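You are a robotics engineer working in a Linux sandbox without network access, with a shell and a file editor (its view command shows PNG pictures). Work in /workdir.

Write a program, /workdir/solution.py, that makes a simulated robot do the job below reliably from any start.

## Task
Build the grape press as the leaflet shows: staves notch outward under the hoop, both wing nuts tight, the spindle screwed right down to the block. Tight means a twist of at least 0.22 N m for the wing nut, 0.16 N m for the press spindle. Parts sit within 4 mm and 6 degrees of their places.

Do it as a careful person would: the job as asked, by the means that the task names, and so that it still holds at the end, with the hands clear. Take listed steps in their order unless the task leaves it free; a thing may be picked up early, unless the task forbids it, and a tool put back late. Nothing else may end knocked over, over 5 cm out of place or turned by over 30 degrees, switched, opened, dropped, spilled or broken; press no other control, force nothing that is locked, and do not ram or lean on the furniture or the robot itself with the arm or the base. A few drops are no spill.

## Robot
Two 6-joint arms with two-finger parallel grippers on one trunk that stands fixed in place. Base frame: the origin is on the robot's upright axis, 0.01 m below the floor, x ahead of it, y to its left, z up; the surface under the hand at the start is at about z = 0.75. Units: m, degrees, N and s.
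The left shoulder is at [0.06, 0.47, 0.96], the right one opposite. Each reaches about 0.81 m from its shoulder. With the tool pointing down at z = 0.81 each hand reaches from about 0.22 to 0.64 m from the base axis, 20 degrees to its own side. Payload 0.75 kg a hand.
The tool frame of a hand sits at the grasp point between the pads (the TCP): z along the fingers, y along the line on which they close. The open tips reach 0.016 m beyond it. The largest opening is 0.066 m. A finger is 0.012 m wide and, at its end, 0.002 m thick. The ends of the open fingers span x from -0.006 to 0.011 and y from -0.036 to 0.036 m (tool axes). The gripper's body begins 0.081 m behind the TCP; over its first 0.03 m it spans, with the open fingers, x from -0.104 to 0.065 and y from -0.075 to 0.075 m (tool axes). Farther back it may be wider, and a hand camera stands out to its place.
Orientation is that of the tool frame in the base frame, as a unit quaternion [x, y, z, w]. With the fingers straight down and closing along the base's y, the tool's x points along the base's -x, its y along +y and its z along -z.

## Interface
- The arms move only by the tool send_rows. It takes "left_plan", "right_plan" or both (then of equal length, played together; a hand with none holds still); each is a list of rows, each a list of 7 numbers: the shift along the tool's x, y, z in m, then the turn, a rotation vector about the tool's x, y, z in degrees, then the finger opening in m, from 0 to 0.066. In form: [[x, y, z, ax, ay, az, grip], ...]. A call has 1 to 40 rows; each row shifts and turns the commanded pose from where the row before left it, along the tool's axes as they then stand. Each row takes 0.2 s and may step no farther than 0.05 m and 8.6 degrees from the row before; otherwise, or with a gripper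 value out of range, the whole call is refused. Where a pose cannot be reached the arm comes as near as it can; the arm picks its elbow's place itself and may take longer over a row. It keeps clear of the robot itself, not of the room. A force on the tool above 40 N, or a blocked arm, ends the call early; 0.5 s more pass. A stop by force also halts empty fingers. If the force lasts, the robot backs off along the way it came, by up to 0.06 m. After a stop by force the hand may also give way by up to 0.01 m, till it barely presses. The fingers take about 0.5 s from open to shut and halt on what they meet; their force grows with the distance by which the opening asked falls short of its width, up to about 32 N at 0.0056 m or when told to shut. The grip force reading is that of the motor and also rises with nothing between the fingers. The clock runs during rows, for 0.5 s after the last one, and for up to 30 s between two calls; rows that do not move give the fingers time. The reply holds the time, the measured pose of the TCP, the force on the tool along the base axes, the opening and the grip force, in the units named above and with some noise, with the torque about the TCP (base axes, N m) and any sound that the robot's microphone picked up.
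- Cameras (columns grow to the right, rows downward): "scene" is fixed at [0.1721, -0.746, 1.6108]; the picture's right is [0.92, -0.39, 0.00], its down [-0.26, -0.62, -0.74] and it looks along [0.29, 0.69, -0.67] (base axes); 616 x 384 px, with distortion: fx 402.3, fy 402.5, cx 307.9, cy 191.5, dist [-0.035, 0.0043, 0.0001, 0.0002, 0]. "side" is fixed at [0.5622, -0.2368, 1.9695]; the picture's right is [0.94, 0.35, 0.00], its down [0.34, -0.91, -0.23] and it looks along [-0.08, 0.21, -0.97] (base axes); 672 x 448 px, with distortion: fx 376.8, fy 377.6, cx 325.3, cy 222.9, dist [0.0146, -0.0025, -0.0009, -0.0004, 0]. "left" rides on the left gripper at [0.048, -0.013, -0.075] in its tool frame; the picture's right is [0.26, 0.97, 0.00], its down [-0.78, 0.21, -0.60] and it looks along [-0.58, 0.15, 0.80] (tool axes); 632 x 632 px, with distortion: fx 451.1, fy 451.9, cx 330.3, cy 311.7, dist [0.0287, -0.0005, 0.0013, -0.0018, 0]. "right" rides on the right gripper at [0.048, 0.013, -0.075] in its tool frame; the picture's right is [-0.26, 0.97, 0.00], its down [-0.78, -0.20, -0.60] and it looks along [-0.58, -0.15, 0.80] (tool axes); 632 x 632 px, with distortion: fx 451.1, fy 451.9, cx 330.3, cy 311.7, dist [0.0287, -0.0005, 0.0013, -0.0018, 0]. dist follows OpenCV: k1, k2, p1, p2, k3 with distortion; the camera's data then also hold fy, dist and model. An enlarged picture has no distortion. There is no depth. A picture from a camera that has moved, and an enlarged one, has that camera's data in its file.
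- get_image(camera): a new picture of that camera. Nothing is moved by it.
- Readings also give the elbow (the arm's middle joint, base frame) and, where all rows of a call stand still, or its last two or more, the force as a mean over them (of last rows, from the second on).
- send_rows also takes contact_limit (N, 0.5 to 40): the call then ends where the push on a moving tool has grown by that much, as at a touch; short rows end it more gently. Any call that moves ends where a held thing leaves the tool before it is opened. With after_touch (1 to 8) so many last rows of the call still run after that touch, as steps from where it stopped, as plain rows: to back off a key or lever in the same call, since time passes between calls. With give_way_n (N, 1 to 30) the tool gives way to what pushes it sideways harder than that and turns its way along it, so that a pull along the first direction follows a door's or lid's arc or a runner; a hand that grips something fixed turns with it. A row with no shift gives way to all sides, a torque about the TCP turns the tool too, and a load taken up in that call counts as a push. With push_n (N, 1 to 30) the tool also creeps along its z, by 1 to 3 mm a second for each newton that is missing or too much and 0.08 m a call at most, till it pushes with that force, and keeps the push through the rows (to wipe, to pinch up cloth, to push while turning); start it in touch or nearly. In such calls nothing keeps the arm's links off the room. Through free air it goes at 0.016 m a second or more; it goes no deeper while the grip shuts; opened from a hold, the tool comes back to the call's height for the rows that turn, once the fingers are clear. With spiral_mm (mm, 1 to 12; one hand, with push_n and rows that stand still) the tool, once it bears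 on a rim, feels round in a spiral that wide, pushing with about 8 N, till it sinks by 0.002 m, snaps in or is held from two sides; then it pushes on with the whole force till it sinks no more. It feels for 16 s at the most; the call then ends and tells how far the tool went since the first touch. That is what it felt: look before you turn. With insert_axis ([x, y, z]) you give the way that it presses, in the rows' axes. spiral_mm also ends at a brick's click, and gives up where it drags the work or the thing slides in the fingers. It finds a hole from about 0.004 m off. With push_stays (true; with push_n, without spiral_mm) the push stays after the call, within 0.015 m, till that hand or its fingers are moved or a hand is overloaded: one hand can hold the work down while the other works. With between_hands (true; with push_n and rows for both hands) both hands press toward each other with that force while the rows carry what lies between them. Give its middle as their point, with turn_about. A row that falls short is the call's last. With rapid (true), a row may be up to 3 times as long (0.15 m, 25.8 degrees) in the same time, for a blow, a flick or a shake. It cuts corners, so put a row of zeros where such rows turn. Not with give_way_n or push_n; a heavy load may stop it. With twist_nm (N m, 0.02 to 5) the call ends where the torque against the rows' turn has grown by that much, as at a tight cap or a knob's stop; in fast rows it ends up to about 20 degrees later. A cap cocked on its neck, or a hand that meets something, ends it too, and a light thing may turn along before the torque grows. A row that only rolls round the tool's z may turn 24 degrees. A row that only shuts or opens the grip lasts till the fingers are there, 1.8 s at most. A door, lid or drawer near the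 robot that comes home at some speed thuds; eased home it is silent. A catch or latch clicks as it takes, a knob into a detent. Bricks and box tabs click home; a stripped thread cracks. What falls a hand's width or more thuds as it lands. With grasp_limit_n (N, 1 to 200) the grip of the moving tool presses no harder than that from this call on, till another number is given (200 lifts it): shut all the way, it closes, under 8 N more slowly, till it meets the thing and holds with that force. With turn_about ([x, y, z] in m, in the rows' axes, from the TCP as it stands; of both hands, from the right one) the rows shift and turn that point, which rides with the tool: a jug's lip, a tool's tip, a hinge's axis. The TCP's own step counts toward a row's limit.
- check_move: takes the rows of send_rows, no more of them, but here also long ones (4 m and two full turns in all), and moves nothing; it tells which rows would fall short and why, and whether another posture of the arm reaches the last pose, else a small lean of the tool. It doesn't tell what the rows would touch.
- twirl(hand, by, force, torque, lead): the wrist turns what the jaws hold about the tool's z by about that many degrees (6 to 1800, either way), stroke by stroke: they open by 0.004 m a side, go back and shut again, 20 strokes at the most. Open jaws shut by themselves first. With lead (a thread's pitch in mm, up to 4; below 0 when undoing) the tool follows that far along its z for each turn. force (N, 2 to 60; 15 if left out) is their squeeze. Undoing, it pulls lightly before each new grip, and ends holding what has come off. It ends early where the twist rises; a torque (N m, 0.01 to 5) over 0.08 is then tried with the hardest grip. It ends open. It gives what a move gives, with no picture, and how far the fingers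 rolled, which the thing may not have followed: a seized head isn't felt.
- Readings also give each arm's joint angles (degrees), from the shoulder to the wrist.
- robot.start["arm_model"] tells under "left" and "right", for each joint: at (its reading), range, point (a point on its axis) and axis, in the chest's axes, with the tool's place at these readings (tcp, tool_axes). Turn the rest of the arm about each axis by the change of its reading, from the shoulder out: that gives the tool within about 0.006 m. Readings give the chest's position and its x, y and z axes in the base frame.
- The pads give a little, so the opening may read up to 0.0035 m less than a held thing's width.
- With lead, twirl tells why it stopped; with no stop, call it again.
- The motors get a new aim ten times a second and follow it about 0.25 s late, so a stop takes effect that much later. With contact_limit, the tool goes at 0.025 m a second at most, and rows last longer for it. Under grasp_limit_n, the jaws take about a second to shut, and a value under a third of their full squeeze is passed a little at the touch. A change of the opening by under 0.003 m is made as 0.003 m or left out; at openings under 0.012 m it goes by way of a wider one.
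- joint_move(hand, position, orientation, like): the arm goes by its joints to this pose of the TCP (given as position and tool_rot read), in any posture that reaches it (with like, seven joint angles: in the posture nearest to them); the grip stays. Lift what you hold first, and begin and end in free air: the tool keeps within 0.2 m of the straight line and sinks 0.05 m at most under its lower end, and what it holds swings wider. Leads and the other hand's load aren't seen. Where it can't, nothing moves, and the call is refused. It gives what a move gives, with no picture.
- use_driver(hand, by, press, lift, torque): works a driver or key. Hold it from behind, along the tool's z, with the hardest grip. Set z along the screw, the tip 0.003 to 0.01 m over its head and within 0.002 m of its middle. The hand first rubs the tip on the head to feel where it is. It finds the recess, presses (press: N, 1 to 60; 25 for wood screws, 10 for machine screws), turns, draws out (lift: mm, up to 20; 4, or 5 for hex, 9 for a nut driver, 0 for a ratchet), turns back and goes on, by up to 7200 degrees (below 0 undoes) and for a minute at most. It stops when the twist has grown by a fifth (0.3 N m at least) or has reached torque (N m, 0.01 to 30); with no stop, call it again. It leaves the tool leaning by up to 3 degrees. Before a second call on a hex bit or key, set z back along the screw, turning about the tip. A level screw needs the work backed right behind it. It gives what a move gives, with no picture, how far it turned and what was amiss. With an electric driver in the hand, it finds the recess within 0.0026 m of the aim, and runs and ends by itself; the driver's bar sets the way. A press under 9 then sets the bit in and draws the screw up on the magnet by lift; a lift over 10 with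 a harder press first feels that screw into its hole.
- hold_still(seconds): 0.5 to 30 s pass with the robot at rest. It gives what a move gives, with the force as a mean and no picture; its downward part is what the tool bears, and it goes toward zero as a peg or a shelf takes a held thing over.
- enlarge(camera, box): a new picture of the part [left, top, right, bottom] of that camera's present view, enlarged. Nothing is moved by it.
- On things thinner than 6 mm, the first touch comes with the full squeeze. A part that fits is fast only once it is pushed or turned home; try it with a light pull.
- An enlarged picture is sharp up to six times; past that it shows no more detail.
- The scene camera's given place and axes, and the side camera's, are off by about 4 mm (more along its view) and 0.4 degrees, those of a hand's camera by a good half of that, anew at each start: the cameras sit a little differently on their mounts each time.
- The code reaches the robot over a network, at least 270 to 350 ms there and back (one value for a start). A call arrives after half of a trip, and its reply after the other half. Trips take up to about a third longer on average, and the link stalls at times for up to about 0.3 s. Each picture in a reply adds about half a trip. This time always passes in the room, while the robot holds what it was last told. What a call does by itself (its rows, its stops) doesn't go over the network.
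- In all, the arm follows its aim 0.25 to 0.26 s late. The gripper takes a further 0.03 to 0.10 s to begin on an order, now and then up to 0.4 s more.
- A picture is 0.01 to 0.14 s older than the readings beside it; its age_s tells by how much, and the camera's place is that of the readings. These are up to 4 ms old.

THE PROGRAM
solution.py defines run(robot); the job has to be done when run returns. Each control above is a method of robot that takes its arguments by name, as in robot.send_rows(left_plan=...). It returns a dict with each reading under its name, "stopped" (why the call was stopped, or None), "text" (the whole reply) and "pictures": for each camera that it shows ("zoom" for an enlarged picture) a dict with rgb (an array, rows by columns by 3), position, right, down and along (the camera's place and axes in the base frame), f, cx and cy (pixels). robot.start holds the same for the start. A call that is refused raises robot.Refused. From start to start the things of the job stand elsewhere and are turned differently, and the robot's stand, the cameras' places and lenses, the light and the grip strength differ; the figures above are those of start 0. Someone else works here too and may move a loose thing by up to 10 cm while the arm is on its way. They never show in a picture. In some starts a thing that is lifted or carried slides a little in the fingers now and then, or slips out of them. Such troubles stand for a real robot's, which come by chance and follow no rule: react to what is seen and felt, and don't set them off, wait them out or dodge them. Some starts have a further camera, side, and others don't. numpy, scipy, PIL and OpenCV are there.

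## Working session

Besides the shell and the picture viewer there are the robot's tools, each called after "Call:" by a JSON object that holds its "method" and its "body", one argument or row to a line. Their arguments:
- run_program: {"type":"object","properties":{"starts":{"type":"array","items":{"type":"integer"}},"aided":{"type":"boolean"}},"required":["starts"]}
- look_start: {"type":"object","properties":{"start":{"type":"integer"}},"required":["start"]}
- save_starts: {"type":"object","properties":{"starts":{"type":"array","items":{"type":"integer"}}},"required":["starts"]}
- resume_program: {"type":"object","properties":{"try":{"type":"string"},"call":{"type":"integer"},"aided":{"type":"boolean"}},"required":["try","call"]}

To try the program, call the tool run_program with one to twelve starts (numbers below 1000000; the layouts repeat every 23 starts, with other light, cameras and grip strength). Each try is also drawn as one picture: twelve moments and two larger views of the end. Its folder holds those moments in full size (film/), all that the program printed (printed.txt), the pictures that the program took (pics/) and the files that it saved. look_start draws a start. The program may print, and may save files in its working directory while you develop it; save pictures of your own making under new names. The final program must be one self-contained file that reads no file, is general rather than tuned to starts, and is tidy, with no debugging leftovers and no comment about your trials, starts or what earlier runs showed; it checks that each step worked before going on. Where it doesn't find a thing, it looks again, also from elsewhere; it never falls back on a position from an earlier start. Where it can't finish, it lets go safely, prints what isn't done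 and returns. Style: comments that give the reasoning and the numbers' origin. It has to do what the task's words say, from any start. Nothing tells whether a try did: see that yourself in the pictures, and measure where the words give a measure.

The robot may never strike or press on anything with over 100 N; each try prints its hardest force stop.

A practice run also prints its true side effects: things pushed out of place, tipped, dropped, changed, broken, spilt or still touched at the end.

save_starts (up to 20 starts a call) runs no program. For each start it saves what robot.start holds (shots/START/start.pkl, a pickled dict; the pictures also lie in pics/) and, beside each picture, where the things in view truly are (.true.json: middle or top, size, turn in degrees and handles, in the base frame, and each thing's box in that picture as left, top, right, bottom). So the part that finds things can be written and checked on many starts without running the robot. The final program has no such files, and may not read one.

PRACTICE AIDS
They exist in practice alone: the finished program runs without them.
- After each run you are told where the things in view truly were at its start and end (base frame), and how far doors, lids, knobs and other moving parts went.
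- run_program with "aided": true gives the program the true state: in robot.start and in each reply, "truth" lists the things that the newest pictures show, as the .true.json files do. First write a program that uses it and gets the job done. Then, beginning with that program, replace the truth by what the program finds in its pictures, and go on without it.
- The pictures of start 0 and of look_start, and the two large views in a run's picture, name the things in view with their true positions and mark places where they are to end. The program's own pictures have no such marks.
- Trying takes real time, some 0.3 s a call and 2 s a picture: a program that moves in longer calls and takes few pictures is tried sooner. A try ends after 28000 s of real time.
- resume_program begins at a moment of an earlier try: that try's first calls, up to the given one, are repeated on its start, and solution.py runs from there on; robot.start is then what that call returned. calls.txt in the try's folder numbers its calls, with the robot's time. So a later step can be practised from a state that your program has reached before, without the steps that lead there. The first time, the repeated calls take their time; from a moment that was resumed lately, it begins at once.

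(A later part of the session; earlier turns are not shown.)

```bash
cd /workdir; cat src/p4_plan.py
```

```text
# ---------------------------------------------------------------------------------------------
# Planning. Costs have no unit: about 1 is "a little awkward", infinite is "can't be done".
# ---------------------------------------------------------------------------------------------

AMPLE = 25  # room enough for fast moves, in which the soft arm is off its path by up to 15 mm
RUNG = 15  # between the heights of a way up
REGRASP_COST = 8
TABLE_EDGE, TABLE_SIDE = 230, 540  # a thing is on the table from this x on, and this far to either side of the press
COLUMN = shift(np.outer(np.arange(0, 151, 25), Z))  # the hand comes and goes from straight above
STEPS_UP = COLUMN[:2]  # all that counts where nothing overhangs


def room(points, things, slack=0):
    """For each thing (row) and each set of points (column), their distance less some slack, up to AMPLE."""
    out = np.full((len(things), len(points)), float(AMPLE))
    points, slack = np.float32(points), np.broadcast_to(slack, points.shape[:2])
    low, high = points.min((0, 1)), points.max((0, 1))
    for gaps, thing in zip(out, things):
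        mesh = thing.kind.mesh
        if norm(thing.middle - np.clip(thing.middle, low, high)) < mesh.radius + AMPLE + slack.max():
            local = apply(np.float32(inv(thing.pose)), points)
            x, y, z = np.moveaxis(abs(local - np.float32(mesh.middle)) - np.float32(mesh.half), -1, 0)
            near = np.maximum(np.maximum(x, y), z) < AMPLE + slack
            apart = np.min([distance(solid, *local[near].T) for solid in thing.kind.solids], 0)
            if thing.kind is STAVE and thing.seat is not None:
                apart += 4  # loose in its pocket, its top gives way by that much to a fingertip
            np.minimum.at(gaps, np.nonzero(near)[0], apart - slack[near])
    return out


def slack_of(hand):
    """The room that dots of the hand need: behind the fingertips they stand farther apart, and a wrong angle tells more."""
    return np.clip(0.07 * (16 - hand[:, 2]), 0, 6)


def strain(joints, give=0):
    """The cost of postures near a straight elbow or wrist, or near the end of the shoulder's or the roll's range."""
    _, shoulder, elbow, _, wrist, roll = np.moveaxis(joints, -1, 0)
    excess = [(shoulder - 66) / 2, (62 - elbow) / 7, (35 - wrist) / 12, (12 - wrist) / 1.5, (abs(roll) - 145) / 15]
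    return np.where(in_reach(joints, give), (np.maximum(excess, 0) ** 2).sum(0), np.inf)


def crowding(gap):
    return np.where(gap > 1, (5 / np.maximum(gap, 1)) ** 2, np.inf)


def exposure(places):
    """The cost of handling things near the table's edge: a stave that slips bounces as far as 150 mm."""
    return np.maximum(TABLE_EDGE + 170 - places[..., 0], 0) / 25


def grasp_cost(arm, tools, kg=0, give=0):
    """The cost of pinching from above, best with a level closing line, and of lifting; obstacles aside."""
    cost = np.full(tools.shape[:-2], np.inf)
    fair = (tools[..., 2, 2] < -0.1 + 0.02 * give) & (abs(tools[..., 2, 1]) < 0.45)
    fair &= norm(apply(tools, np.negative(LINKS[5])) - arm.shoulder, axis=-1) < 640  # saves time
    if fair.any():
        # The camera sees a held thing best from below the fingers, with the tool leaning by some 30 degrees.
        tilt = np.degrees(np.arctan2(-tools[fair][:, 2, 0], -tools[fair][:, 2, 2]))
        joints = arm.solve(tools[fair])
        heavy = np.maximum(arm.burden(joints, kg) - (STALL - 1), 0) / 0.3
        bent = np.maximum(joints[:, 4] - 90, 0) / 9  # the wrist bends on as the hand rises
        cost[fair] = strain(joints, give) + np.square([(tilt - 30) / 35, 4 * tools[fair][:, 2, 1], heavy, bent]).sum(0)
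        for balk in arm.balks:
            cost[fair] += 20 * (abs(joints - balk) < [3, 6, 12, 20, 15, 20]).all(-1)
    return cost


@functools.cache
def grasps_of(kind):
    """Tool poses in a thing's frame, all round each pinch where the fingers are clear of it, their widths and costs."""
    found = []
    for (point, line, width, cost, bite), sign in itertools.product(kind.pinches, (1, -1)):
        frame = shift(point) @ yaw(heading(sign * line) - 90) @ turn(90 * sign * line[2] * X)
        step = 2.5 if cost >= REGRASP_COST else 7.5  # a last resort serves where reach is tight
        tools = frame @ aimed(ORIGIN, 0, np.arange(-180, 180, step)) @ shift(bite * Z)
        clear = room(apply(tools, finger_dots(width + STRADDLE)), [Thing(kind, np.eye(4))])[0] > 0
        found += [(tool, width, cost) for tool in tools[clear]]
    return [np.array(column) for column in zip(*found)]


def raised(arm, tool, foot, heights):
    """Tool poses that have a point of the tool, the foot of what it holds, so much higher.

    Where the elbow would have to straighten, the tool leans back about that point: a degree gains some 4 mm.
    """
    wrist, shoulder = apply(tool, np.negative(LINKS[5])), arm.shoulder + arm.faults[:3]
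    leans = turn(np.outer(np.arange(0, 25, 0.25), apply(yaw(heading(wrist - shoulder)), -Y)), apply(tool, foot))
    rises = np.multiply.outer(heights, Z)
    stretch = norm(apply(leans, wrist) + rises[..., None, :] - shoulder, axis=-1)
    return shift(rises) @ leans[np.maximum(stretch, max(587, norm(wrist - shoulder) + 1)).argmin(-1)] @ tool


def way_up(arm, tool, foot=TIP):
    """Joint readings that raise the tool rung by rung. High up, where leaning no longer helps, the shoulder lifts on."""
    joints = arm.solve(raised(arm, tool, foot, np.arange(20) * RUNG))
    last = int(np.cumprod((in_reach(joints, 8) & (joints[:, 2] > min(joints[0, 2], 39) - 2))[1:]).sum())
    joints[last:] = joints[last]
    joints[last:, 1] -= np.arange(20 - last) * np.degrees(RUNG / norm(place_of(tool) - arm.shoulder))
    return joints


def drawn_in(arm, lengths):
    """Tool poses that are so much nearer to the shoulder than now, at the same height."""
    return shift(np.outer(lengths, apply(yaw(heading(arm.shoulder - place_of(arm.tool))), X))) @ arm.tool


# One carry: the tool's pose in the thing's frame, the pinch's width, the thing's pose once it is
# pinched, where it is to go, and whether that is a goal rather than a spot on the table.
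Carry = namedtuple('Carry', 'cost arm grasp width start target final')


def straddle(thing, carry):
    """The opening with which the fingers come down round a thing; where they stand askew to it, a wider one."""
    if np.allclose(carry.start, thing.pose):
        return carry.width + STRADDLE
    openings = carry.width + STRADDLE + np.arange(0, 40, 4)
    gaps = room(apply(carry.start @ carry.grasp, list(map(finger_dots, openings))), [thing])[0]
    return openings[(gaps >= min(gaps.max(), 5)).argmax()]


class Scene:
    """What stands where, and which moves that leaves."""

    def __init__(self, arms, base):
        self.arms, self.base, self.things = arms, base, [base]
        self.table, self.stand = base.pose[2, 3], Thing(STAND, np.eye(4))
        self.weak_grip = False  # whether it has proved too weak to hold the hoop out by a lug

    def others(self, *left_out):
        held = [arm.held for arm in self.arms]
        return [thing for thing in (*self.things, self.stand) if thing not in left_out and thing not in held]

    def bodies(self, *left_out):
        return [thing.body for thing in self.others(self.stand, *left_out)]

    def unseated(self, kind):
        return [thing for thing in self.things if thing.kind is kind and thing.seat is None]

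    def at_press(self, thing, margin=5):
        return (abs(apply(inv(self.base.pose), thing.middle)[:2]) - margin < [85, 130]).all()

    def missing(self, kind):
        return STOCK.get(kind, 1) - sum(thing.kind is kind for thing in self.things)

    def elbow_room(self, arm, joints):
        """For each posture, the room round the forearm."""
        return room(apply(arm.frames(joints)[2], FOREARM), self.others(), FOREARM_RADIUS).min(0)

    def leeway(self, arm, joints):
        """For each posture, the room round forearm, open hand and what it holds."""
        dots = [arm.hand(arm.gap), apply(arm.in_hand, arm.held.kind.dots)] if arm.held else [arm.hand(WIDE_OPEN)]
        points = apply(arm.frames(joints)[5], np.concatenate(dots))
        return np.min([*room(points, self.others()), self.elbow_room(arm, joints), points[..., 2].min(1) - self.table], 0)

    def route(self, arm, tool):
        """Joint readings that take the arm to a tool pose: up as far as needed, across, and down."""
        up, down = (way_up(arm, end, place_of(arm.in_hand) if arm.held else TIP) for end in (arm.tool, tool))
        # Along the way the arm needs to be no freer than it ever gets above its ends.
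        free = [self.leeway(arm, way) for way in (up, down)]
        needed = min(AMPLE, *(gaps.max() for gaps in free)) - 2
        first, last = (np.flatnonzero(gaps > needed)[::2] for gaps in free)
        heights = [arm.frames(way)[5, :, 2, 3] for way in (up, down)]
        for i, j in sorted(itertools.product(first, last), key=lambda pair: sum(pair) + max(pair)):
            if arm.held and heights[0][i] < heights[1][j] - RUNG and i < first[-1]:
                continue  # a loaded shoulder falls behind, so it does its lifting first
            across = sweep([up[i], down[j]], arm)
            if self.leeway(arm, np.linspace(up[i], down[j], 2 * len(across))).min() > needed - 1:
                return np.concatenate([up[1:i + 1], across, down[:j][::-1]])
        return np.concatenate([up[1:], sweep([up[-1], ALOFT, down[-1]], arm), down[-2::-1]])

    def way_in(self, arm):
        """Joint readings that slide the held thing over the table till it is near enough for the shoulder to lift."""
        kind = arm.held.kind
        if arm.burden(arm.joints, kind.kg) < LIFTABLE:
            return []
        tools = yaw(np.arange(-20, 21), arm.shoulder)[:, None] @ drawn_in(arm, np.arange(16) * 12)
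        joints, dots = arm.solve(tools), np.concatenate([arm.hand(arm.gap), apply(arm.in_hand, kind.dots)])
        # Raised a little, so that what it lies on does not count.
        gaps = np.array([room(apply(above(row, 8), dots), self.others()).min(0) for row in tools])
        aside = abs((tools @ arm.in_hand)[..., 1, 3] - self.base.pose[1, 3])
        free = (gaps > min(gaps[20, 0] - 2, 12)) & in_reach(joints, 8) & (aside < max(aside[20, 0] + 5, TABLE_SIDE))
        unseen, ways, queue = set(map(tuple, np.argwhere(free))), {(20, 0): []}, [(20, 0)]
        for i, j in queue:
            for cell in (i, j + 1), (i - 1, j + 1), (i + 1, j + 1), (i - 1, j), (i + 1, j):
                if cell in unseen and cell not in ways:
                    ways[cell] = ways[i, j] + [joints[cell]]
                    queue.append(cell)
        burdens = np.maximum(arm.burden(joints, kind.kg), LIFTABLE)
        return ways[min(ways, key=lambda cell: burdens[cell] + len(ways[cell]) / 500)]

    def reach_costs(self, kind, poses):
        """The cost of each grasp (last axis) for each arm with a thing at each pose (first axis), on a bare table.

        In place of a pose there may be a row of them, one for each grasp.
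        """
        tools = poses.reshape(len(poses), -1, 4, 4) @ grasps_of(kind)[0]
        costs = np.stack([grasp_cost(arm, tools, kind.kg) for arm in self.arms])
        for arm, cost in zip(self.arms, costs):
            fair = np.isfinite(cost)
            cost[fair] += np.where(arm.lowest(tools[fair]) > self.table + 6, 0, np.inf)
        return costs.swapaxes(0, 1)

    def first_pinches(self, thing):
        """For each arm and grasp: the cost of taking a thing where it is, and its pose once it is pinched.

        A thin part or a lying stave that no hand can face squarely is pinched askew, and swivels to fit the fingers.
        """
        grasps, widths, _ = grasps_of(thing.kind)
        tips, angles = apply(thing.pose @ grasps, TIP), np.arange(-40, 41, 10)
        poses = shift(tips) @ yaw(angles)[:, None] @ shift(-tips) @ thing.pose
        swivels = widths < (35 if thing.kind is STAVE and lean(thing.pose) > 45 else 15)
        askew = np.where(swivels, REGRASP_COST + abs(angles[:, None, None]) / 4, np.inf)
        askew[angles == 0] = 0
        costs = self.reach_costs(thing.kind, poses) + askew
        return costs.min(0), poses[costs.argmin(0), np.arange(len(grasps))]

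    def obstacle_cost(self, arm, opening, tool, others):
        hand = arm.hand(opening)
        points, slack = apply(COLUMN @ tool, hand), slack_of(hand)
        if (points[0, :, 2] - slack).min() < self.table - 0.5:
            return np.inf
        return float(crowding(min(room(points, others, slack).min(), self.elbow_room(arm, arm.solve(tool[None]))[0] / 2)))

    def spots(self, thing, like=None):
        """Poses on free patches of the table, within easy reach, in which a thing can be set down.

        like: a pose whose lean it is to have there, though it may not stay so.
        """
        places = np.array([(x, self.base.pose[1, 3] + y, self.table + 10)
                           for x in range(290, 600, 30) for y in range(-480, 481, 30)])
        size = norm(thing.kind.mesh.corners[:, :2], axis=1).max() + (25 if thing.kind is SPINDLE else 0)
        disc = np.concatenate([apply(yaw(np.arange(0, 360, 15)), r * X) for r in np.linspace(5, size + 30, 5)])
        gaps = [room(places[:, None] + rings, self.others(thing)).min(0) for rings in (disc * size / (size + 30), disc)]
        reach = norm([places - arm.shoulder for arm in self.arms], axis=2)
        cost = crowding(gaps[0] / 3) + crowding(gaps[1] + 30) * 50 + exposure(places - size * X)
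        chosen = []
        for wanted in (reach.max(0), reach[0], reach[1]) * 2:  # handy for both arms, for the left, for the right
            best = np.argmin(cost + ((wanted - 480) / 80) ** 2)
            if np.isfinite(cost[best]):
                chosen.append(places[best] - 10 * Z)
            cost = np.where(norm(places - places[best], axis=1) < 70, np.inf, cost)
        rests = thing.rests if like is None else [grounded(thing.kind.mesh, like)]
        turns = yaw(np.arange(0, 360 if lean(np.array(rests)).max() > 10 else thing.kind.period or 1, 15))
        return np.array([shift(place) @ way @ rest for place in chosen for way in turns for rest in rests]
                        ).reshape(-1, 4, 4)

    def plan(self, thing, goals, goal_costs=0, limit=np.inf, regrasps=0):
        """The first carry of the cheapest way, with up to so many regrasps, to get a thing to a goal; or None.

        Costs start out without obstacles; those of the best way are filled in until it stays the best.
        """
        if not len(goals):
            return None
        kind, others, first_spot = thing.kind, self.others(thing), 1 + len(goals)
        grasps, widths, doubts = grasps_of(kind)
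        doubts = doubts + 40 * (widths == LUG) * self.weak_grip
        poses = np.concatenate([thing.pose[None], goals] + ([self.spots(thing)] if regrasps else []))
        first, starts = self.first_pinches(thing)
        cost, checked = np.concatenate([first[None], self.reach_costs(kind, poses[1:])]) + doubts / 2, set()
        for k, arm in enumerate(self.arms):
            if arm.held is thing:  # the grasp it has is a sure one: it costs half, and may pass the limits a little
                checked.add((0, k, len(grasps)))
                grasps, widths = np.concatenate([grasps, inv(arm.in_hand)[None]]), np.r_[widths, arm.gap]
                cost = np.pad(cost[1:], [(1, 0), (0, 0), (0, 1)], constant_values=np.inf)
                cost[:, k, -1] = np.r_[0, grasp_cost(arm, poses[1:] @ grasps[-1], kind.kg, 6) / 2]
        cost[1:first_spot] += np.reshape(goal_costs, (-1, 1, 1))
        cost[1:] += exposure(place_of(poses[1:]))[:, None, None] / 2
        if kind in (NUT, SPINDLE) and np.allclose(place_of(goals), place_of(goals[0])):
            # The goals are turns about a thread, and the first stroke must be long for it to catch.
            blocked = [np.roll(cost[1:first_spot], k, 0) > 7 for k in range(len(goals) // 3 + 1)]
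            cost[1:first_spot] += 20 * np.maximum.accumulate(blocked).mean(0) ** 2
        while True:
            # What is still to pay once the thing is at a pose, with no regrasp left, with one, and so on.
            to_pay = [np.r_[np.inf, np.zeros(len(goals)), np.full(len(poses) - first_spot, np.inf)][:, None, None]]
            for _ in range(regrasps):
                onward = (cost[first_spot:] + (cost + to_pay[-1]).min(0)).min((1, 2), keepdims=True)
                to_pay.append(np.concatenate([to_pay[0][:first_spot], REGRASP_COST + onward]))
            nodes, stop = [], 0
            while not 0 < stop < first_spot:
                start, total = stop, cost[stop] + cost + to_pay.pop()
                if total.min() >= limit:
                    return None
                stop, k, g = np.unravel_index(total.argmin(), total.shape)
                if not nodes:
                    carry = Carry(total.min(), self.arms[k], grasps[g], widths[g],
                                  thing.pose if self.arms[k].held else starts[k, g], poses[stop], stop < first_spot)
                nodes += [(start, k, g), (stop, k, g)]
            if checked.issuperset(nodes):
                return carry
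            for stop, k, g in set(nodes) - checked:
                arm, pose, opening = self.arms[k], poses[stop], widths[g] + (LET_GO if stop < first_spot else STRADDLE)
                if stop == 0:
                    pose, opening = carry.start, straddle(thing, carry)
                    before, after = room(apply(np.array([thing.pose, pose]), kind.dots), others).T
                    if (after < np.minimum(before - 0.5, 3)).any():  # it would swivel into something
                        cost[0, k, g] = np.inf
                elif kind is SPINDLE and stop < first_spot:
                    opening = WIDE_OPEN  # to rise past its knob
                hand = arm.hand(opening)
                coming = room(apply(STEPS_UP @ pose @ grasps[g], hand), [Thing(kind, poses[stop])], slack_of(hand) / 2)
                cost[stop, k, g] += self.obstacle_cost(arm, opening, pose @ grasps[g], others)
                if coming.min() < -0.5 and g < len(doubts):  # the hand would brush the thing itself
                    cost[stop, k, g] = np.inf
            checked.update(nodes)

    def can_take(self, thing, *gone):
        """Whether a hand could carry a thing off, were some others gone."""
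        scene = Scene(self.arms, self.base)
        scene.things = self.others(self.stand, *gone)
        return bool(scene.plan(thing, scene.spots(thing)))

    def pushes(self, thing, angle, moves):
        """Ways to push a thing along with the fingertips: the arm, the fingers' opening, and a tool pose for each move."""
        dots, ahead, others = apply(thing.pose, thing.kind.dots), apply(yaw(angle), X), self.others(thing)
        along, aside, up = apply(yaw(-angle), dots - thing.middle).T
        heel, hooked = dots[(along + abs(aside) + up / 2).argmin()], thing.kind is HOOP
        way, tilt, roll = grid(np.arange(0, 360, 7.5), np.arange(-20, 66, 2.5), [0, -30, 30])
        tilts = np.outer(np.linspace(1, 0.7 if hooked else 1, len(moves)), tilt)
        if hooked:  # it is drawn from within, and leaning fingers that come down on its wall wedge it the right way
            heel = place_of(thing.pose) + 63 * ahead + 7 * Z
        # Two fingertips side by side keep it from veering; shut ones fit into narrower gaps.
        for opening, behind, arm in itertools.product((20, 0), (10, 22), self.arms):
            tools = moves[:, None] @ aimed(heel - behind * ahead + 5 * Z, way, tilts) @ yaw(roll, TIP)
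            askew = abs(tools[0, :, :3, 1] @ ahead) + abs(tools[0, :, 2, 1])
            cost = strain(arm.solve(tools)).max(0) / 6 + (tilt / 50) ** 2 + opening / 4 * askew
            cost[arm.lowest(tools[0]) < self.table + 6] = np.inf
            for k in np.argsort(cost)[:min(np.sum(cost < 5), 120)]:
                if ((hooked or room(apply(STEPS_UP @ tools[0, k], arm.hand(opening)), [thing]).min() > 2)
                        and all(self.obstacle_cost(arm, opening, tool, others) < 10 for tool in tools[:, k])):
                    yield arm, opening, tools[:, k]

    def plan_shove(self, thing):
        """A short push, best towards the robot, after which a hand can take a thing; and its pose then."""
        if thing.kind is BEAM and abs(lean(thing.pose) - 90) < 30:  # pushed near its top edge, it falls flat
            angle = heading(-thing.pose[:3, 2])
            for push in self.pushes(thing, angle, shift(apply(yaw(angle), [(0, 0, 22), (20, 0, 24), (50, 0, 26)]))):
                return *push, thing.pose
        relief, handy = Relief(self.table, self.bodies(thing)), [350, np.clip(thing.middle[1], -300, 300), self.table]
        cost = {(length, angle): norm(thing.middle + apply(yaw(angle), length * X) - handy) + 1.1 * length
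                for length in (40, 80, 120) for angle in range(0, 360, 15)}
        for length, angle in sorted(cost, key=cost.get):
            moves = shift(np.outer(np.arange(0, length + 21, 20), apply(yaw(angle), X)))
            poses = relief.drop(thing.kind, thing.pose, moves[:-1])[0] @ thing.pose
            ends = apply(poses[[0, -1]], thing.kind.dots)[..., 0].min(1)
            # It must not run into anything, nor get near the table's edge.
            if np.diff(poses[:, 2, 3]).max() < 3 and ends[1] > min(ends[0], TABLE_EDGE + 20):
                push = next(self.pushes(thing, angle, moves), None)
                if push and self.can_take(Thing(thing.kind, poses[-1]), thing):
                    return *push, poses[-1]
        raise Trouble(f'no hand can get at the {thing.kind.name}')

    def pocket_costs(self, pockets):
        """For each set of filled pockets (as bits), the cost of filling each of the others next.

        Staves that are in get in the hand's way at the other pockets, so the order matters.
        """
        staves = [Thing(STAVE, pocket, pocket) for pocket in pockets]
        fixed = [thing for thing in self.things if thing.kind is not STAVE]
        grasps, widths, doubts = grasps_of(STAVE)
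        loose = self.unseated(STAVE)
        # A grasp that few staves offer where they stand has to be got on a free spot.
        at_once = np.sort(self.reach_costs(STAVE, np.array([thing.pose for thing in loose])), 0)[:3].max(0)
        fetch = np.minimum(at_once, REGRASP_COST + self.reach_costs(STAVE, self.spots(loose[0])).min(0))
        filled = (np.arange(256)[:, None] >> np.arange(8)) % 2 == 1
        step = np.full((256, 8), 1000.0)
        costs = self.reach_costs(STAVE, pockets) + fetch + doubts
        for k, arm, g in np.argwhere(np.isfinite(costs)):
            hand = self.arms[arm].hand(widths[g] + LET_GO)
            gaps = room(apply(STEPS_UP @ pockets[k] @ grasps[g], hand), staves + fixed, slack_of(hand)).min(1)
            gap = np.minimum(np.where(filled, gaps[:8], AMPLE).min(1), gaps[8:].min())
            step[:, k] = np.minimum(step[:, k], costs[k, arm, g] + crowding(gap - 1.5))  # they won't stand dead straight
        rest, choices = np.zeros(256), np.zeros((256, 8))
        for bits in range(254, -1, -1):
            later = np.where(filled[bits], np.inf, rest[bits | 1 << np.arange(8)])
            rest[bits] = (step[bits] + later).min()
            choices[bits] = later + 3 * (step[bits] + later)  # weighted, so that no handy stave lures it off the best order
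        return choices - choices.min(1, keepdims=True)

    def viewpoints(self, arm, body, near):
        """Tool poses from which the hand's camera sees a body: one close to it and to a posture, then from other sides."""
        mesh, pose = body
        point = apply(pose, mesh.middle)
        ways = heading(point - arm.shoulder) + np.arange(-160, 161, 20)
        away, way, tilt = grid([0, 40, 90, 160], ways, np.arange(-10, 71, 10))
        tools = gazing(arm, point, max(140, 2.2 * mesh.radius + 50) + away, way, tilt)
        joints = arm.solve(tools)
        cost = strain(joints) / 2 + away / 50 + ((tilt - 25) / 30) ** 2 + abs(joints - near).max(1) / 40
        sights = place_of(tools @ arm.mount) - point
        blockers = [thing for thing in self.others() if norm(thing.middle - point) > 10]
        while np.isfinite(cost).any():
            k = cost.argmin()
            cost[k] = np.inf
            sight = point + np.outer(np.linspace(0.15, 1, 24), sights[k])
            if room(sight[None], blockers).min() > 3 and self.leeway(arm, way_up(arm, tools[k])[:11:2]).min() >= AMPLE - 1:
                yield tools[k]
                cost += 8 * np.maximum(sights @ sights[k] / norm(sights, axis=1) / norm(sights[k]) - 0.3, 0)


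def gazing(arm, point, away, way, tilt):
    """Tool poses with a point so far from the camera, in the upper half of its picture, clear of the fingers."""
    seen = apply(arm.mount, np.multiply.outer(away, [0, -0.27, 0.96]))
    return aimed(point, way, tilt) @ shift(TIP - seen)
```

```bash
cd /workdir; cat src/p3_arm.py src/p5_find.py
```

```text
# ---------------------------------------------------------------------------------------------
# The hand, in the tool frame: from the task's figures and the fingers' outline in its camera
# ---------------------------------------------------------------------------------------------

WIDE_OPEN = 66
STRADDLE, LET_GO = 14, 4  # how much wider than a thing the fingers open to take it, and to leave it
TIP = np.array([3, 0, 15])  # the fingers' inner faces lean by 6 degrees, so they pinch at their ends


def finger_loft(side, gap):
    root = [(-22.4, 5.7, -40), (15.9, 4.5, -25), (15.9, 21.1, -25), (-22.4, 27.1, -40)]
    end = [(-2, 0, 16.2), (8, 0, 16.6), (8, 1.7, 16.6), (-2, 1.7, 16.2)]
    loft = np.array([root, end, [np.mean(end, 0)] * 4])
    return ((loft + gap / 2 * Y) * [1, side, 1])[:, ::side]


KNUCKLE = Mesh([slab([(-22.4, -40), (-27, -48), (-19, -75), (19, -75), (27, -48), (26, -42), (23, -34), (15.9, -27)],
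                     11.25) + 15.75 * Y])
FINGER_DOTS = Mesh([finger_loft(1, 0)]).dots(3)
FINGER_DOTS = np.concatenate([FINGER_DOTS[FINGER_DOTS[:, 2] > 0], Mesh([finger_loft(1, 0)]).dots(7),
                              KNUCKLE.dots(12)])
# Rail, wrist, and a housing opposite the camera with its bracket.
PALM = [prism([(-17, -75), (17, -75), (31, -13), (31, 13), (17, 75), (-17, 75), (-34, 13), (-34, -13)], -100, -75),
        cuboid(-36, 30, -30, 30, -220, -100), cuboid(-112, -62, -23, 23, -140, -92), cuboid(-62, -35, -13, 13, -140, -105)]
LINK = Mesh([lathe([(0, -20), (32, -20), (32, 310), (0, 310)], n=8)])  # upper arm or forearm
FOREARM, FOREARM_RADIUS = np.outer(np.arange(0, 301, 15), Z), 38  # as thick as its motors


def finger_dots(gap):
    finger = FINGER_DOTS + min(gap, WIDE_OPEN) / 2 * Y
    return np.concatenate([finger, finger * [1, -1, 1]])


def aimed(point, way, tilt):
    """The tool with its fingertips at a point, leaning by tilt so that they point that way, camera below."""
    return shift(point) @ yaw(way) @ turn(np.multiply.outer(180 - tilt, Y)) @ shift(-TIP)


# ---------------------------------------------------------------------------------------------
# An arm
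# ---------------------------------------------------------------------------------------------

# From joint to joint with the arm straight up, as robot.start["arm_model"] has them.
LINKS = [(0, 0, 0), (0, 0, 0), (59.55, 0, 300), (0, 0, 200), (0, 0, 100), (0, 0, 199.7)]
# Waist, shoulder, elbow, forearm roll, wrist pitch, wrist roll. The elbow and the wrist keep
# off straight, where the robot's force reading and its own solving for the joints go wild.
LOWEST = np.array([-100, -65, 31, -150, 6, -168])
HIGHEST = np.array([100, 70, 160, 150, 104, 168])
ALOFT = np.array([-25, -35, 105, 0, 80, 0])  # high above all that is on the table
PARKED = np.array([-65, -55, 135, 0, 70, 0])  # folded out of the fixed cameras' view of it
PRESS_LEAD = 0.3  # degrees at the shoulder for a newton at the tool
STALL = 4.5  # the lead, in degrees, at which the shoulder's motor has no more to give
LIFTABLE = STALL - 0.85  # up to this lead it lifts readily
SAG = np.array([0, -1.2, -0.2, 0, -0.1, 0])  # the lead with which a stop leaves the joints
ROW_GRAIN = np.array([0.1] * 3 + [0.01] * 3)  # the robot rounds a row to this
# How far the readings may be off: the arm's stand (a twist), its joints, its camera's mount.
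FAULT_SIZES = np.array([25, 25, 25, 1, 1, 1.5] + [1, 1, 1, 3, 3, 3] + [3, 3, 4, 0.3, 0.3, 0.3])


class Arm:
    """Knows where its tool truly is at given joint readings, and brings the joints to given readings."""

    def __init__(self, robot, name):
        self.robot, self.name, self.side = robot, name, 1 if name == 'left' else -1
        self.shoulder = np.array([60, 470 * self.side, 960])
        self.faults = np.zeros(18)
        self.sightings = []  # (joints, camera pose, frame, weights) from pictures of the press
        self.drag = np.zeros((2, 6))  # what the joints lag beyond the figures in lead(), either way
        self.ways = np.zeros(6)  # which way each went last
        self.held, self.in_hand = None, None  # a thing, and its pose in the tool frame
        self.pinch = 0  # the gap between the fingers when that pose was last seen
        self.balks = []  # postures in which taking or placing has failed
        self.opening = WIDE_OPEN
        self.read(robot.start)
        self.command = self.nominal(self.joints)
        self.mount = inv(self.command) @ View(robot.start['pictures'][name]).pose
        self.palm = Mesh(PALM + [cuboid(31, 65, -11, 11, -94, -73) + self.mount[1, 3] * Y])  # with the camera
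        self.palm_dots = np.concatenate([self.palm.dots(14), self.palm.corners])

    # Kinematics

    def hand(self, gap):
        """Dots all over the hand."""
        return np.concatenate([finger_dots(gap), self.palm_dots])

    def lowest(self, tools):
        """For each tool pose, how low the hand comes behind the fingers."""
        return (tools[:, 2, :3] @ self.palm.corners.T).min(-1) + tools[:, 2, 3]

    def chain(self, joints):
        """The frames of the six joints, from the shoulder; the last is the tool."""
        roll, pose, frames = -self.side * Z, np.eye(4), []
        for link, axis, angle in zip(LINKS, (roll, Y, Y, roll, Y, roll), np.moveaxis(joints, -1, 0)):
            pose = pose @ shift(link) @ turn(np.multiply.outer(angle, axis))
            frames.append(pose)
        return np.array(frames)

    def nominal(self, joints):
        """The tool pose that the robot reads, and is to be told, at these joint readings."""
        return shift(self.shoulder) @ self.chain(joints)[-1]

    def frames(self, joints, faults=None):
        faults = self.faults if faults is None else faults
        return shift(self.shoulder) @ twist(faults[:6]) @ self.chain(joints + faults[6:12])

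    @property
    def tool(self):
        return self.frames(self.joints)[-1]

    def camera(self, joints, faults=None):
        faults = self.faults if faults is None else faults
        return self.frames(joints, faults)[-1] @ self.mount @ twist(faults[12:])

    def solve(self, tools):
        """The joint readings (elbow up, wrist bent down) for true tool poses; too far off gives a straight elbow."""
        tools = inv(shift(self.shoulder) @ twist(self.faults[:6])) @ tools
        wrist = apply(tools, np.negative(LINKS[5]))
        upper, fore, crook = norm(LINKS[2]), LINKS[3][2] + LINKS[4][2], np.arctan2(LINKS[2][0], LINKS[2][2])
        bend = np.arccos(np.clip(((wrist ** 2).sum(-1) - upper ** 2 - fore ** 2) / (2 * upper * fore), -1, 1))
        shoulder = np.degrees(np.arctan2(norm(wrist[..., :2], axis=-1), wrist[..., 2]) - crook
                              - np.arctan2(fore * np.sin(bend), upper + fore * np.cos(bend)))
        waist, elbow = heading(wrist), np.degrees(bend + crook)
        rest = turn(np.multiply.outer(-shoulder - elbow, Y)) @ yaw(-waist) @ tools
        joints = [-self.side * waist, shoulder, elbow, -self.side * heading(rest[..., :3, 2]), lean(rest),
                  -self.side * heading(rest[..., 2, :3] * [-1, 1, 1])]
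        return np.stack(joints, -1) - self.faults[6:12]

    def line(self, start, end, step):
        """Joint readings along the straight way between two tool poses, the first left out."""
        way = untwist(inv(start) @ end)
        count = int(max(norm(way[:3]), 4 * norm(way[3:])) / step) + 1
        return self.solve(start @ twist(np.linspace(0, 1, count + 1)[1:, None] * way))

    # Readings and calibration

    def read(self, reply):
        def get(what):
            return np.array(reply[f'{self.name}_{what}'], float)
        # The joints are read to 0.1 degrees, which is 1 mm at the tool; its place is read finer.
        joints = np.delete(get('joint angles'), 2)
        places = place_of(self.nominal(joints + np.vstack([np.zeros(6), 0.01 * np.eye(6)])))
        slopes = (places[1:] - places[0]) / 0.01
        self.joints = joints + slopes @ np.linalg.solve(slopes.T @ slopes + 10 * np.eye(3),
                                                        1000 * get('position') - places[0])
        self.gap, self.torque = 1000 * get('finger_gap'), get('torque')
        self.stopped = reply.get('stopped')

    def look(self):
        view = View(self.robot.get_image(camera=self.name)['pictures'][self.name])
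        view.pose, view.joints = self.camera(self.joints), self.joints
        for side in (-1, 1):
            view.blot(apply(self.tool, finger_loft(side, self.gap).reshape(-1, 3)), 7)
            view.blot(apply(self.tool, (KNUCKLE.corners + self.gap / 2 * Y) * [1, side, 1]), 7)
        return view

    def bodies(self):
        frames = self.frames(self.joints)
        fingers = Mesh([finger_loft(side, self.gap) for side in (-1, 1)])
        return [(LINK, frames[1]), (LINK, frames[2]), (self.palm, frames[5]), (fingers, frames[5]),
                (KNUCKLE, frames[5] @ shift(self.gap / 2 * Y)), (KNUCKLE, frames[5] @ shift(-(self.gap / 2 + 31.5) * Y))]

    def sight(self, view, fit, frame):
        """Note where a picture of the press shows the camera to be."""
        # No one picture counts for more than 0.3 mm and 0.07 degrees, which the readings are good for.
        spread = inv(fit.sureness + 1e-6 * np.eye(6)) + np.diag([0.3] * 3 + [0.07] * 3) ** 2
        self.sightings.append((view.joints, inv(fit.move) @ view.pose, frame, np.linalg.cholesky(inv(spread)).T))

    def calibrate(self):
        """Find the constant faults that best explain the sightings; gives how far each is then off, in spreads."""
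        joints, cameras, frames, weights = map(np.array, zip(*self.sightings))

        def misses(faults):
            off = untwist(inv(frames) @ self.camera(joints, faults) @ inv(cameras) @ frames)
            return (weights @ off[..., None])[..., 0]

        prior = np.diag(1 / FAULT_SIZES ** 2)
        for tolerance in (30, 10, 4, 4, 4):
            miss = misses(self.faults)
            slopes = np.array([(misses(self.faults + step) - miss).ravel() for step in 0.01 * np.eye(18)]) / 0.01
            weighted = slopes / np.repeat(1 + (norm(miss, axis=1) / tolerance) ** 2, 6)
            self.faults = self.faults + np.linalg.solve(weighted @ slopes.T + prior,
                                                        -prior @ self.faults - weighted @ miss.ravel())
        return norm(misses(self.faults), axis=1)

    # Moving

    def burden(self, joints, kg):
        """The lead that the shoulder needs to lift. It grows with how far out elbow, wrist and tool are."""
        _, upper, bend, roll, pitch, _ = np.radians(np.moveaxis(joints, -1, 0))
        fore = upper + bend
        elbow = LINKS[2][0] * np.cos(upper) + LINKS[2][2] * np.sin(upper)
        wrist = elbow + (LINKS[3][2] + LINKS[4][2]) * np.sin(fore)
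        tool = wrist + LINKS[5][2] * (np.cos(pitch) * np.sin(fore) + np.sin(pitch) * np.cos(roll) * np.cos(fore))
        return (5.8 * wrist - 1.7 * elbow + (1 + 4.7 * kg) * tool) / 1000 - 0.37

    def lead(self, burden, ways):
        """By how much the command must lead each joint to keep it moving that way (-1 to 1).

        The figures are the gaps between command and reading after slow moves through free air.
        """
        up = np.array([-0.13, -burden, -0.55, -0.06, -0.3, -0.03]) + self.drag[0]
        down = np.array([0.13, -burden / 7, -0.1, 0.06, -0.05, 0.03]) + self.drag[1]
        return (up + down) / 2 + (down - up) / 2 * ways

    def send(self, commands, opening=None, **limits):
        """Play rows through the given poses, as the robot reads them. False if the call was stopped."""
        self.opening = self.opening if opening is None else float(np.clip(opening, 0, WIDE_OPEN))
        rows = []
        for command in commands:
            way = untwist(inv(self.command) @ command)
            count = int(max(norm(way[:3]) / 49, norm(way[3:]) / 8.5)) + 1  # a row's limits
            for pose in self.command @ twist(np.linspace(0, 1, count + 1)[1:, None] * way):
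                step = np.round(untwist(inv(self.command) @ pose) / ROW_GRAIN) * ROW_GRAIN
                self.command = self.command @ twist(step)
                rows.append([*(step[:3] / 1000).tolist(), *step[3:].tolist(), self.opening / 1000])
        for first in range(0, len(rows), 40):
            self.read(self.robot.send_rows(**{f'{self.name}_plan': rows[first:first + 40]}, **limits))
            if self.stopped:
                self.command = self.nominal(self.joints + SAG)
            if self.held and self.gap < 0.6:
                lost, self.held = self.held, None
                lost.pose = self.tool @ self.in_hand
                raise Lost(lost)
            if self.stopped:
                return False
        return True

    def follow(self, path, opening=None, press=0, **limits):
        """Take the joints through a list of readings, leading each by its friction.

        press: newtons with which the shoulder is to bear down beyond that, where something holds it up.
        """
        # In a small move, a joint that stays keeps most of its lead: taking it back jolts the others.
        small = abs(path[-1] - self.joints).max() < 2
        commands, before, ways = [], self.joints, np.clip(self.ways, -0.7, 0.7) * small
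        ways[1] = 1 if press else ways[1]
        for joints, burden in zip(path, self.burden(np.array(path), self.held.kind.kg if self.held else 0)):
            push = np.tanh((joints - before) / 0.08)
            ways = ways * (1 - abs(push)) + push
            lead = self.lead(burden, ways) + [0, press * PRESS_LEAD, 0, 0, 0, 0]
            if not commands and len(path) > 1:  # take up the slack first, so that all joints start together
                commands.append(before + lead)
            # Near its stall the shoulder lifts only slowly, and sticks unless the elbow jiggles it.
            spare, rise = STALL - burden, max(before[1] - joints[1], 0)
            for step in np.linspace(before, joints, int(rise / max(0.4, 2 * spare - 0.5)) + 2)[1:]:
                jiggle = 0.4 * (-1) ** len(commands) if spare < 0.8 and rise > 0.4 else 0
                commands.append(step + lead + [0, 0, jiggle, 0, 0, 0])
            before = joints
        self.ways = ways
        # The still row at the end lets the arm come to rest before it is read.
        return self.send(self.nominal(np.array(commands + [before + lead])), opening, **limits)

    def travel(self, path, opening=None):
        """Follow a path through free air, and learn from where the joints end how much they lag."""
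        arrived = self.follow(path, opening)
        if arrived:
            lag = (path[-1] - self.joints) / 2
            # The shoulder's two ways lie far apart and are learnt one by one.
            share = np.ones((2, 6))
            share[:, 1] = self.ways[1] < -0.9, self.ways[1] > 0.9
            self.drag = np.clip(self.drag + share * lag, -1.3, 1)
        return arrived

    def error(self, tool, point):
        """What the tool lacks to a pose: the shift of a point of it, and the turn, in base axes."""
< truncated lines 268-343 >
... Lookout:
    """Builds the scene from pictures and keeps it up to date."""

    def __init__(self, robot):
        self.robot = robot
        self.arms = [Arm(robot, name) for name in ('left', 'right')]
        self.fixed = [name for name in ('side', 'scene') if name in robot.start['pictures']]
        self.fixes = {name: np.eye(4) for name in self.fixed}  # from a fixed camera's given pose to its true one
        self.scene = None

    def go(self, arm, tool, opening=None):
        """Take an arm to a tool pose, with the other one out of the way."""
        self.park(*(other for other in self.arms if other is not arm))
        self.drive(arm, tool, opening)

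    def drive(self, arm, tool, opening=None):
        for _ in range(6):  # near a straight elbow, the joints' friction alone can stop a call
            if arm.travel(self.scene.route(arm, tool), opening):
                return
        arm.balks.append(arm.solve(tool))
        raise Blocked(f'the {arm.name} arm keeps being stopped ({arm.stopped})')

    def park(self, *arms):
        for arm in arms:
            if abs(arm.joints - PARKED).max() > 8:
                self.drive(arm, arm.frames(ALOFT)[5])
                arm.jump(PARKED)

    def fixed_view(self, camera, picture):
        view = View(picture)
        view.pose = self.fixes[camera] @ view.pose
        view.blockers += self.arms[0].bodies() + self.arms[1].bodies()
        return view

    def picture(self, camera):
        return self.fixed_view(camera, self.robot.get_image(camera=camera)['pictures'][camera])

    def enlarged(self, cameras, points, width):
        """Fixed cameras' pictures of patches so wide round those of some points that they have in view."""
        views = []
        for camera, point in itertools.product(cameras, points):
            whole = self.fixed_view(camera, self.robot.start['pictures'][camera])
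            centre = whole.project(point)
            if (abs(centre - whole.size / 2) < whole.size / 2).all():
                share = np.clip(width * whole.f / norm(point - place_of(whole.pose)) / whole.size.min(), 1 / 6, 1)
                half = share * whole.size / 2
                centre = np.clip(centre, half, whole.size - half)
                reply = self.robot.enlarge(camera=camera, box=np.int32(np.r_[centre - half, centre + half]).tolist())
                views.append(self.fixed_view(camera, reply['pictures']['zoom']))
        return views

    def find_base(self):
        """Find the press base with the fixed cameras. Failing that, a hand's camera tells them where to look."""
        for arm in self.arms:
            arm.travel(sweep([arm.joints, ALOFT], arm))
            arm.jump(PARKED)
        # It stands before the robot, on a table at about 0.75 m, spout towards it.
        guesses = shift([(540, y, 745) for y in (0, -200, 200, -400, 400)])
        self.scene = Scene(self.arms, Thing(BASE, guesses[0]))
        hand_views = (self.survey([point], 0, ()) for point in place_of(guesses))
        for views in itertools.chain([list(map(self.picture, self.fixed))], hand_views):
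            pose, _ = likeliest(views, BASE, guesses, [200, 110, 0, 0, 0, 25], [200, 200, 8, 1, 1, 25], tries=6)
            self.park(*self.arms)
            pose, fit = likeliest(self.enlarged(self.fixed, [apply(pose, 80 * Z)], 420), BASE, [level(pose, 745)],
                                  [60, 60, 0, 0, 0, 8], [60, 60, 8, 0.2, 0.2, 8], tries=6)
            if fit.support > FAINT:
                break
        else:
            raise Trouble('not found: press base')
        self.scene = Scene(self.arms, Thing(BASE, level(pose, np.clip(pose[2, 3], 720, 770))))
        self.middle = self.scene.base.pose @ shift(80 * Z)
        for camera in self.fixed:
            fit = locate(self.enlarged([camera], [place_of(self.middle)], 330), [self.scene.base.body], self.middle,
                         [20, 20, 0, 0, 0, 3], [15, 15, 15, 0.6, 0.6, 2])
            self.fixes[camera] = inv(fit.move)

    def calibrate(self, arm):
        """Look at the press base from postures as unlike each other as can be had high above the table."""
        base = self.scene.base
        point = apply(base.pose, TRAY_TOP * Z)
        nearest = max(270, norm(point - arm.shoulder) - 480)
        ways = heading(point - arm.shoulder) + np.arange(-50, 51, 25)
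        away, way, tilt, roll = grid(nearest + np.array([0, 80, 160]), ways, [15, 25, 40, 55], [0, -70, 70, 150])
        tools = gazing(arm, point, away, way, tilt)
        sight = point - place_of(tools @ arm.mount)
        tools = turn(sight * (roll / away)[:, None], point) @ tools
        joints = arm.solve(tools)
        dots = apply(inv(base.pose) @ tools, arm.hand(WIDE_OPEN))
        # 50 mm over the studs and short of the leaflet: the uncalibrated hand may be 25 mm off.
        joints = joints[(strain(joints) < 1) & (dots[..., 2].min(1) > STUD_TOP + 50) & (dots[..., 0].max(1) < 90)]
        chosen = [joints[abs(joints[:, [3, 5]]).sum(1).argmin()]]
        while len(chosen) < 9:
            unlike = norm((joints[:, None] - chosen) * [3, 2, 1.5, 1, 1.5, 0.6], axis=2).min(1)
            chosen.append(joints[unlike.argmax()])
        views = []
        while chosen:
            joints = chosen.pop(abs(np.array(chosen) - arm.joints).max(1).argmin())
            self.go(arm, arm.frames(joints)[5], WIDE_OPEN if len(chosen) % 2 else 50)
            views.append(arm.look())
            span = np.array([0, 0, 25, 10, 10, 9]) * (1 if len(arm.sightings) < 4 else 0.4)
            fit = locate(views[-1:], [base.body], views[-1].pose, span, [30, 30, 30, 9, 9, 9], tries=5)
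            fit = refine(views[-1:], [base.body], self.middle, [50] * 6, move=fit.move, reaches=(2,))
            if fit.support > 0.45:
                arm.sight(views[-1], fit, self.middle)
                arm.calibrate()
        if len(arm.sightings) < 5 or np.median(arm.calibrate()) > 4:
            raise Trouble(f'the {arm.name} arm could not be calibrated on the press base')
        return views

    def overlook(self, arm, point, aside):
        """A hand's picture of the table round a point, from above all that stands on it and so far to the left."""
        way = heading(point - arm.shoulder)
        away, ways, tilt = grid([400, 460, 520, 600], way + np.arange(-160, 161, 20), np.arange(-50, 51, 5))
        tools = gazing(arm, point, away, ways, tilt)
        joints, wanted = arm.solve(tools), point + apply(yaw(way), [-200, aside, 400])
        cost = strain(joints) + (norm(place_of(tools @ arm.mount) - wanted, axis=1) / 80) ** 2
        cost += abs(joints - arm.joints).max(1) / 60
        low = apply(tools, arm.hand(WIDE_OPEN))[..., 2].min(1) < self.scene.table + LEAFLET_HIGH + AMPLE
        self.go(arm, tools[np.where(low, np.inf, cost).argmin()], WIDE_OPEN)
        return arm.look()

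    def survey(self, points, aside, cameras):
        """Pictures of points on the table from fixed cameras and from the nearer hand."""
        self.park(*self.arms)
        return self.enlarged(cameras, points, 380) + [
            self.overlook(self.arms[int(point[1] < 0)], point, aside * (-1) ** k) for k, point in enumerate(points)]

    def set_true(self, views):
        """Correct the poses of cameras on the things that are known already."""
        for view in views:
            fit = refine([view], self.scene.bodies(), self.middle, [2, 2, 2, 0.3, 0.3, 0.3], reaches=(6, 4, 3))
            if fit.support > FAINT and fit.count > 60:
                view.pose = inv(fit.move) @ view.pose

    def find_leaflet(self, views):
        base = self.scene.base
        guesses = base.pose @ shift([(x, y, 0) for x in (150, 230) for y in range(-160, 161, 80)])  # behind the press
        pose, fit = likeliest(views, LEAFLET, guesses, [40, 40, 0, 0, 0, 10], [50, 50, 1, 0.1, 0.1, 10], [base.body], 2)
        if fit.support > SEEN:
            self.scene.things.append(Thing(LEAFLET, pose))

    def slot_hunches(self, views):
        """Poses in which a stave may have toppled along a slot of the rack, where its edges pass for the rack's."""
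        for rack, side, angle in itertools.product(self.scene.unseated(RACK), (-1, 1), range(-90, 91, 30)):
            slot = rack.pose @ shift(side * RACK_SLOT * X)
            guess = slot @ grounded(STAVE.mesh, turn(angle * X))
            yield locate(views, [(STAVE.mesh, guess)], slot, [0, 130, 0, 12, 0, 0], [2, 100, 5, 15, 5, 2],
                         self.scene.bodies()).move @ guess

    def find(self, kind, rests, views, centres, needed, relief=None):
        """Add the missing things of a kind to the scene, as far as the views give them the support needed.

        relief: what a fallen thing may lie on. Its tint is no help then: lit from above, a stave's is the table's.
        """
        scene, bare = self.scene, (centres[:, None] + apply(yaw(np.arange(0, 360, 20)), 50 * X)).reshape(-1, 3)
        while missing := scene.missing(kind):
            # The rack stays in, since staves are seen against it.
            known = [thing.body for thing in scene.things if (kind, thing.kind) != (STAVE, RACK)]
            for view in views:
                if relief:
                    view.rule_out_edges(scene.bodies())
                else:
                    view.rule_out_faces(known, kind.tint, bare)
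            poses = [*itertools.islice(hunches(views, kind, rests, centres, relief), 10 + 2 * missing),
                     *(self.slot_hunches(views) if relief and kind is STAVE else ())]
            seen = [recognise(clearest(views, kind, pose, scene.bodies()), kind, pose, 7, scene.bodies(), 20 if relief else 1)
                    for pose in poses]
            for pose, fit in sorted(seen, key=lambda pair: -pair[1].support - pair[1].weakest):
                # Only the best of a round may be faint: the rest is clearer once that is accounted for.
                # A short outline is more easily matched by chance.
                support = (fit.weakest + LOPSIDED if relief else fit.support) - max(62 - fit.count, 0) / 70
                clear = support > (needed if scene.missing(kind) == missing else PLAIN)
                gaps = room(apply(pose, np.vstack([kind.dots, kind.mesh.middle]))[:, None], scene.things).min(0)
                if scene.missing(kind) and clear and gaps.min() > -5 and gaps[-1] > 2:
                    scene.things.append(Thing(kind, pose))
            if scene.missing(kind) == missing:
                break

    def vanished(self, views, *left_out):
        """The loose things that the views should show, but don't."""
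        for thing in self.scene.others(*left_out):
            if thing.kind.pinches and thing.seat is None:
                others, support = self.scene.bodies(thing), 1
                for view in clearest(views, thing.kind, thing.pose, others)[::-1]:
                    # Far from the press, a camera may misplace it by up to 8 mm.
                    fit = locate([view], [thing.body], shift(thing.middle), [8, 8, 0, 0, 0, 0], [5, 5, 3, 1, 1, 3], others, 1)
                    if fit.count > 40 and (support := fit.support) > 0.3:
                        break
                if support <= 0.3:
                    yield thing

    def search(self, views, centres, fallen):
        """Search squares of the table for all that the scene lacks; True once nothing is missing.

        fallen: things may also lie on their sides, on other things or propped against them.
        """
        scene = self.scene
        for thing in list(self.vanished(views)):
            scene.things.remove(thing)
            centres = np.vstack([centres, [*thing.middle[:2], scene.table]])
        if scene.missing(LEAFLET):
            self.find_leaflet(views)
        for needed in (PLAIN, FAINT):
            self.set_true(views)
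            for kind in STOCK:
                self.find(kind, kind.rests[:2 if kind in (BLOCK, SPINDLE) else 1], views, centres, needed)
        for kind in filter(scene.missing, STOCK if fallen else ()):
            for view, leaflet in itertools.product(views, scene.unseated(LEAFLET)):  # its drawings would mislead
                view.blot(apply(leaflet.pose, LEAFLET.mesh.corners), 1)
            for rests, needed in (kind.rests, PLAIN), ([*kind.rests, *kind.slants], FAINT):
                self.find(kind, rests, views, centres, needed, Relief(scene.table, scene.bodies()))
        return not any(scene.missing(kind) for kind in (LEAFLET, *STOCK))

    def take_stock(self, fallen=False):
        """Search the whole table, from other sides each time, till everything is found."""
        scene, views = self.scene, []
        origin = np.array([0, scene.base.pose[1, 3], scene.table])
        squares = origin + [(x, y, 0) for x in range(260, 830, SQUARE) for y in range(-585, 600, SQUARE)]
        for aside in (80, -160, 240):
            views += self.survey(origin + PATCHES, aside, () if views else self.fixed)
            if self.search(views, squares, fallen):
                return
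            fallen = True
        raise Trouble('not found: ' + ', '.join(kind.name for kind in (LEAFLET, *STOCK) if scene.missing(kind)))

    def find_askew(self, kind, poses, views):
        """Look for a thing at the press that stands as in one of the poses, or leans or is jammed there."""
        scene, spin, found = self.scene, kind.period / 2 if kind in (NUT, SPINDLE) else 10, {}
        self.set_true(views)
        for view in views:
            view.rule_out_edges(scene.bodies())
        spans = [3, 3, 3, 2, 2, spin], [14, 14, 16, 16, 16, spin], [8, 8, 18, 34, 34, spin]
        for span, guess in itertools.product(spans, poses):
            pose, fit = likeliest(views, kind, [guess], span, span, scene.bodies(), 12)
            thing = Thing(kind, pose)
            known = any(other.kind is kind and norm(other.middle - thing.middle) < 25 for other in scene.things)
            if fit.weakest > FAINT - LOPSIDED and fit.count > 60 and not known:
                found[thing] = merit(fit)
        if found:
            scene.things.append(max(found, key=found.get))

    def find_again(self, thing, seats):
        """Find a lost thing: in a seat that it was on its way to, round about, or anywhere on the table."""
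        scene = self.scene
        scene.things.remove(thing)
        near, at_press = np.r_[thing.middle[:2], scene.table], scene.at_press(thing)
        points = near + 100 * at_press * Z + np.outer([0, -40, 40], X)
        views = self.survey(points[:1], 0, self.fixed) + self.survey(points[1:], 200, ())
        if at_press:
            one_a_place = {tuple(place_of(seat).round()): seat for seat in seats}
            self.find_askew(thing.kind, [*one_a_place.values(), thing.pose], views)
        squares = near + [(x, y, 0) for x in (-SQUARE, 0, SQUARE) for y in (-SQUARE, 0, SQUARE)]
        if scene.missing(thing.kind) and not self.search(views, squares, True):
            self.take_stock(fallen=True)
```

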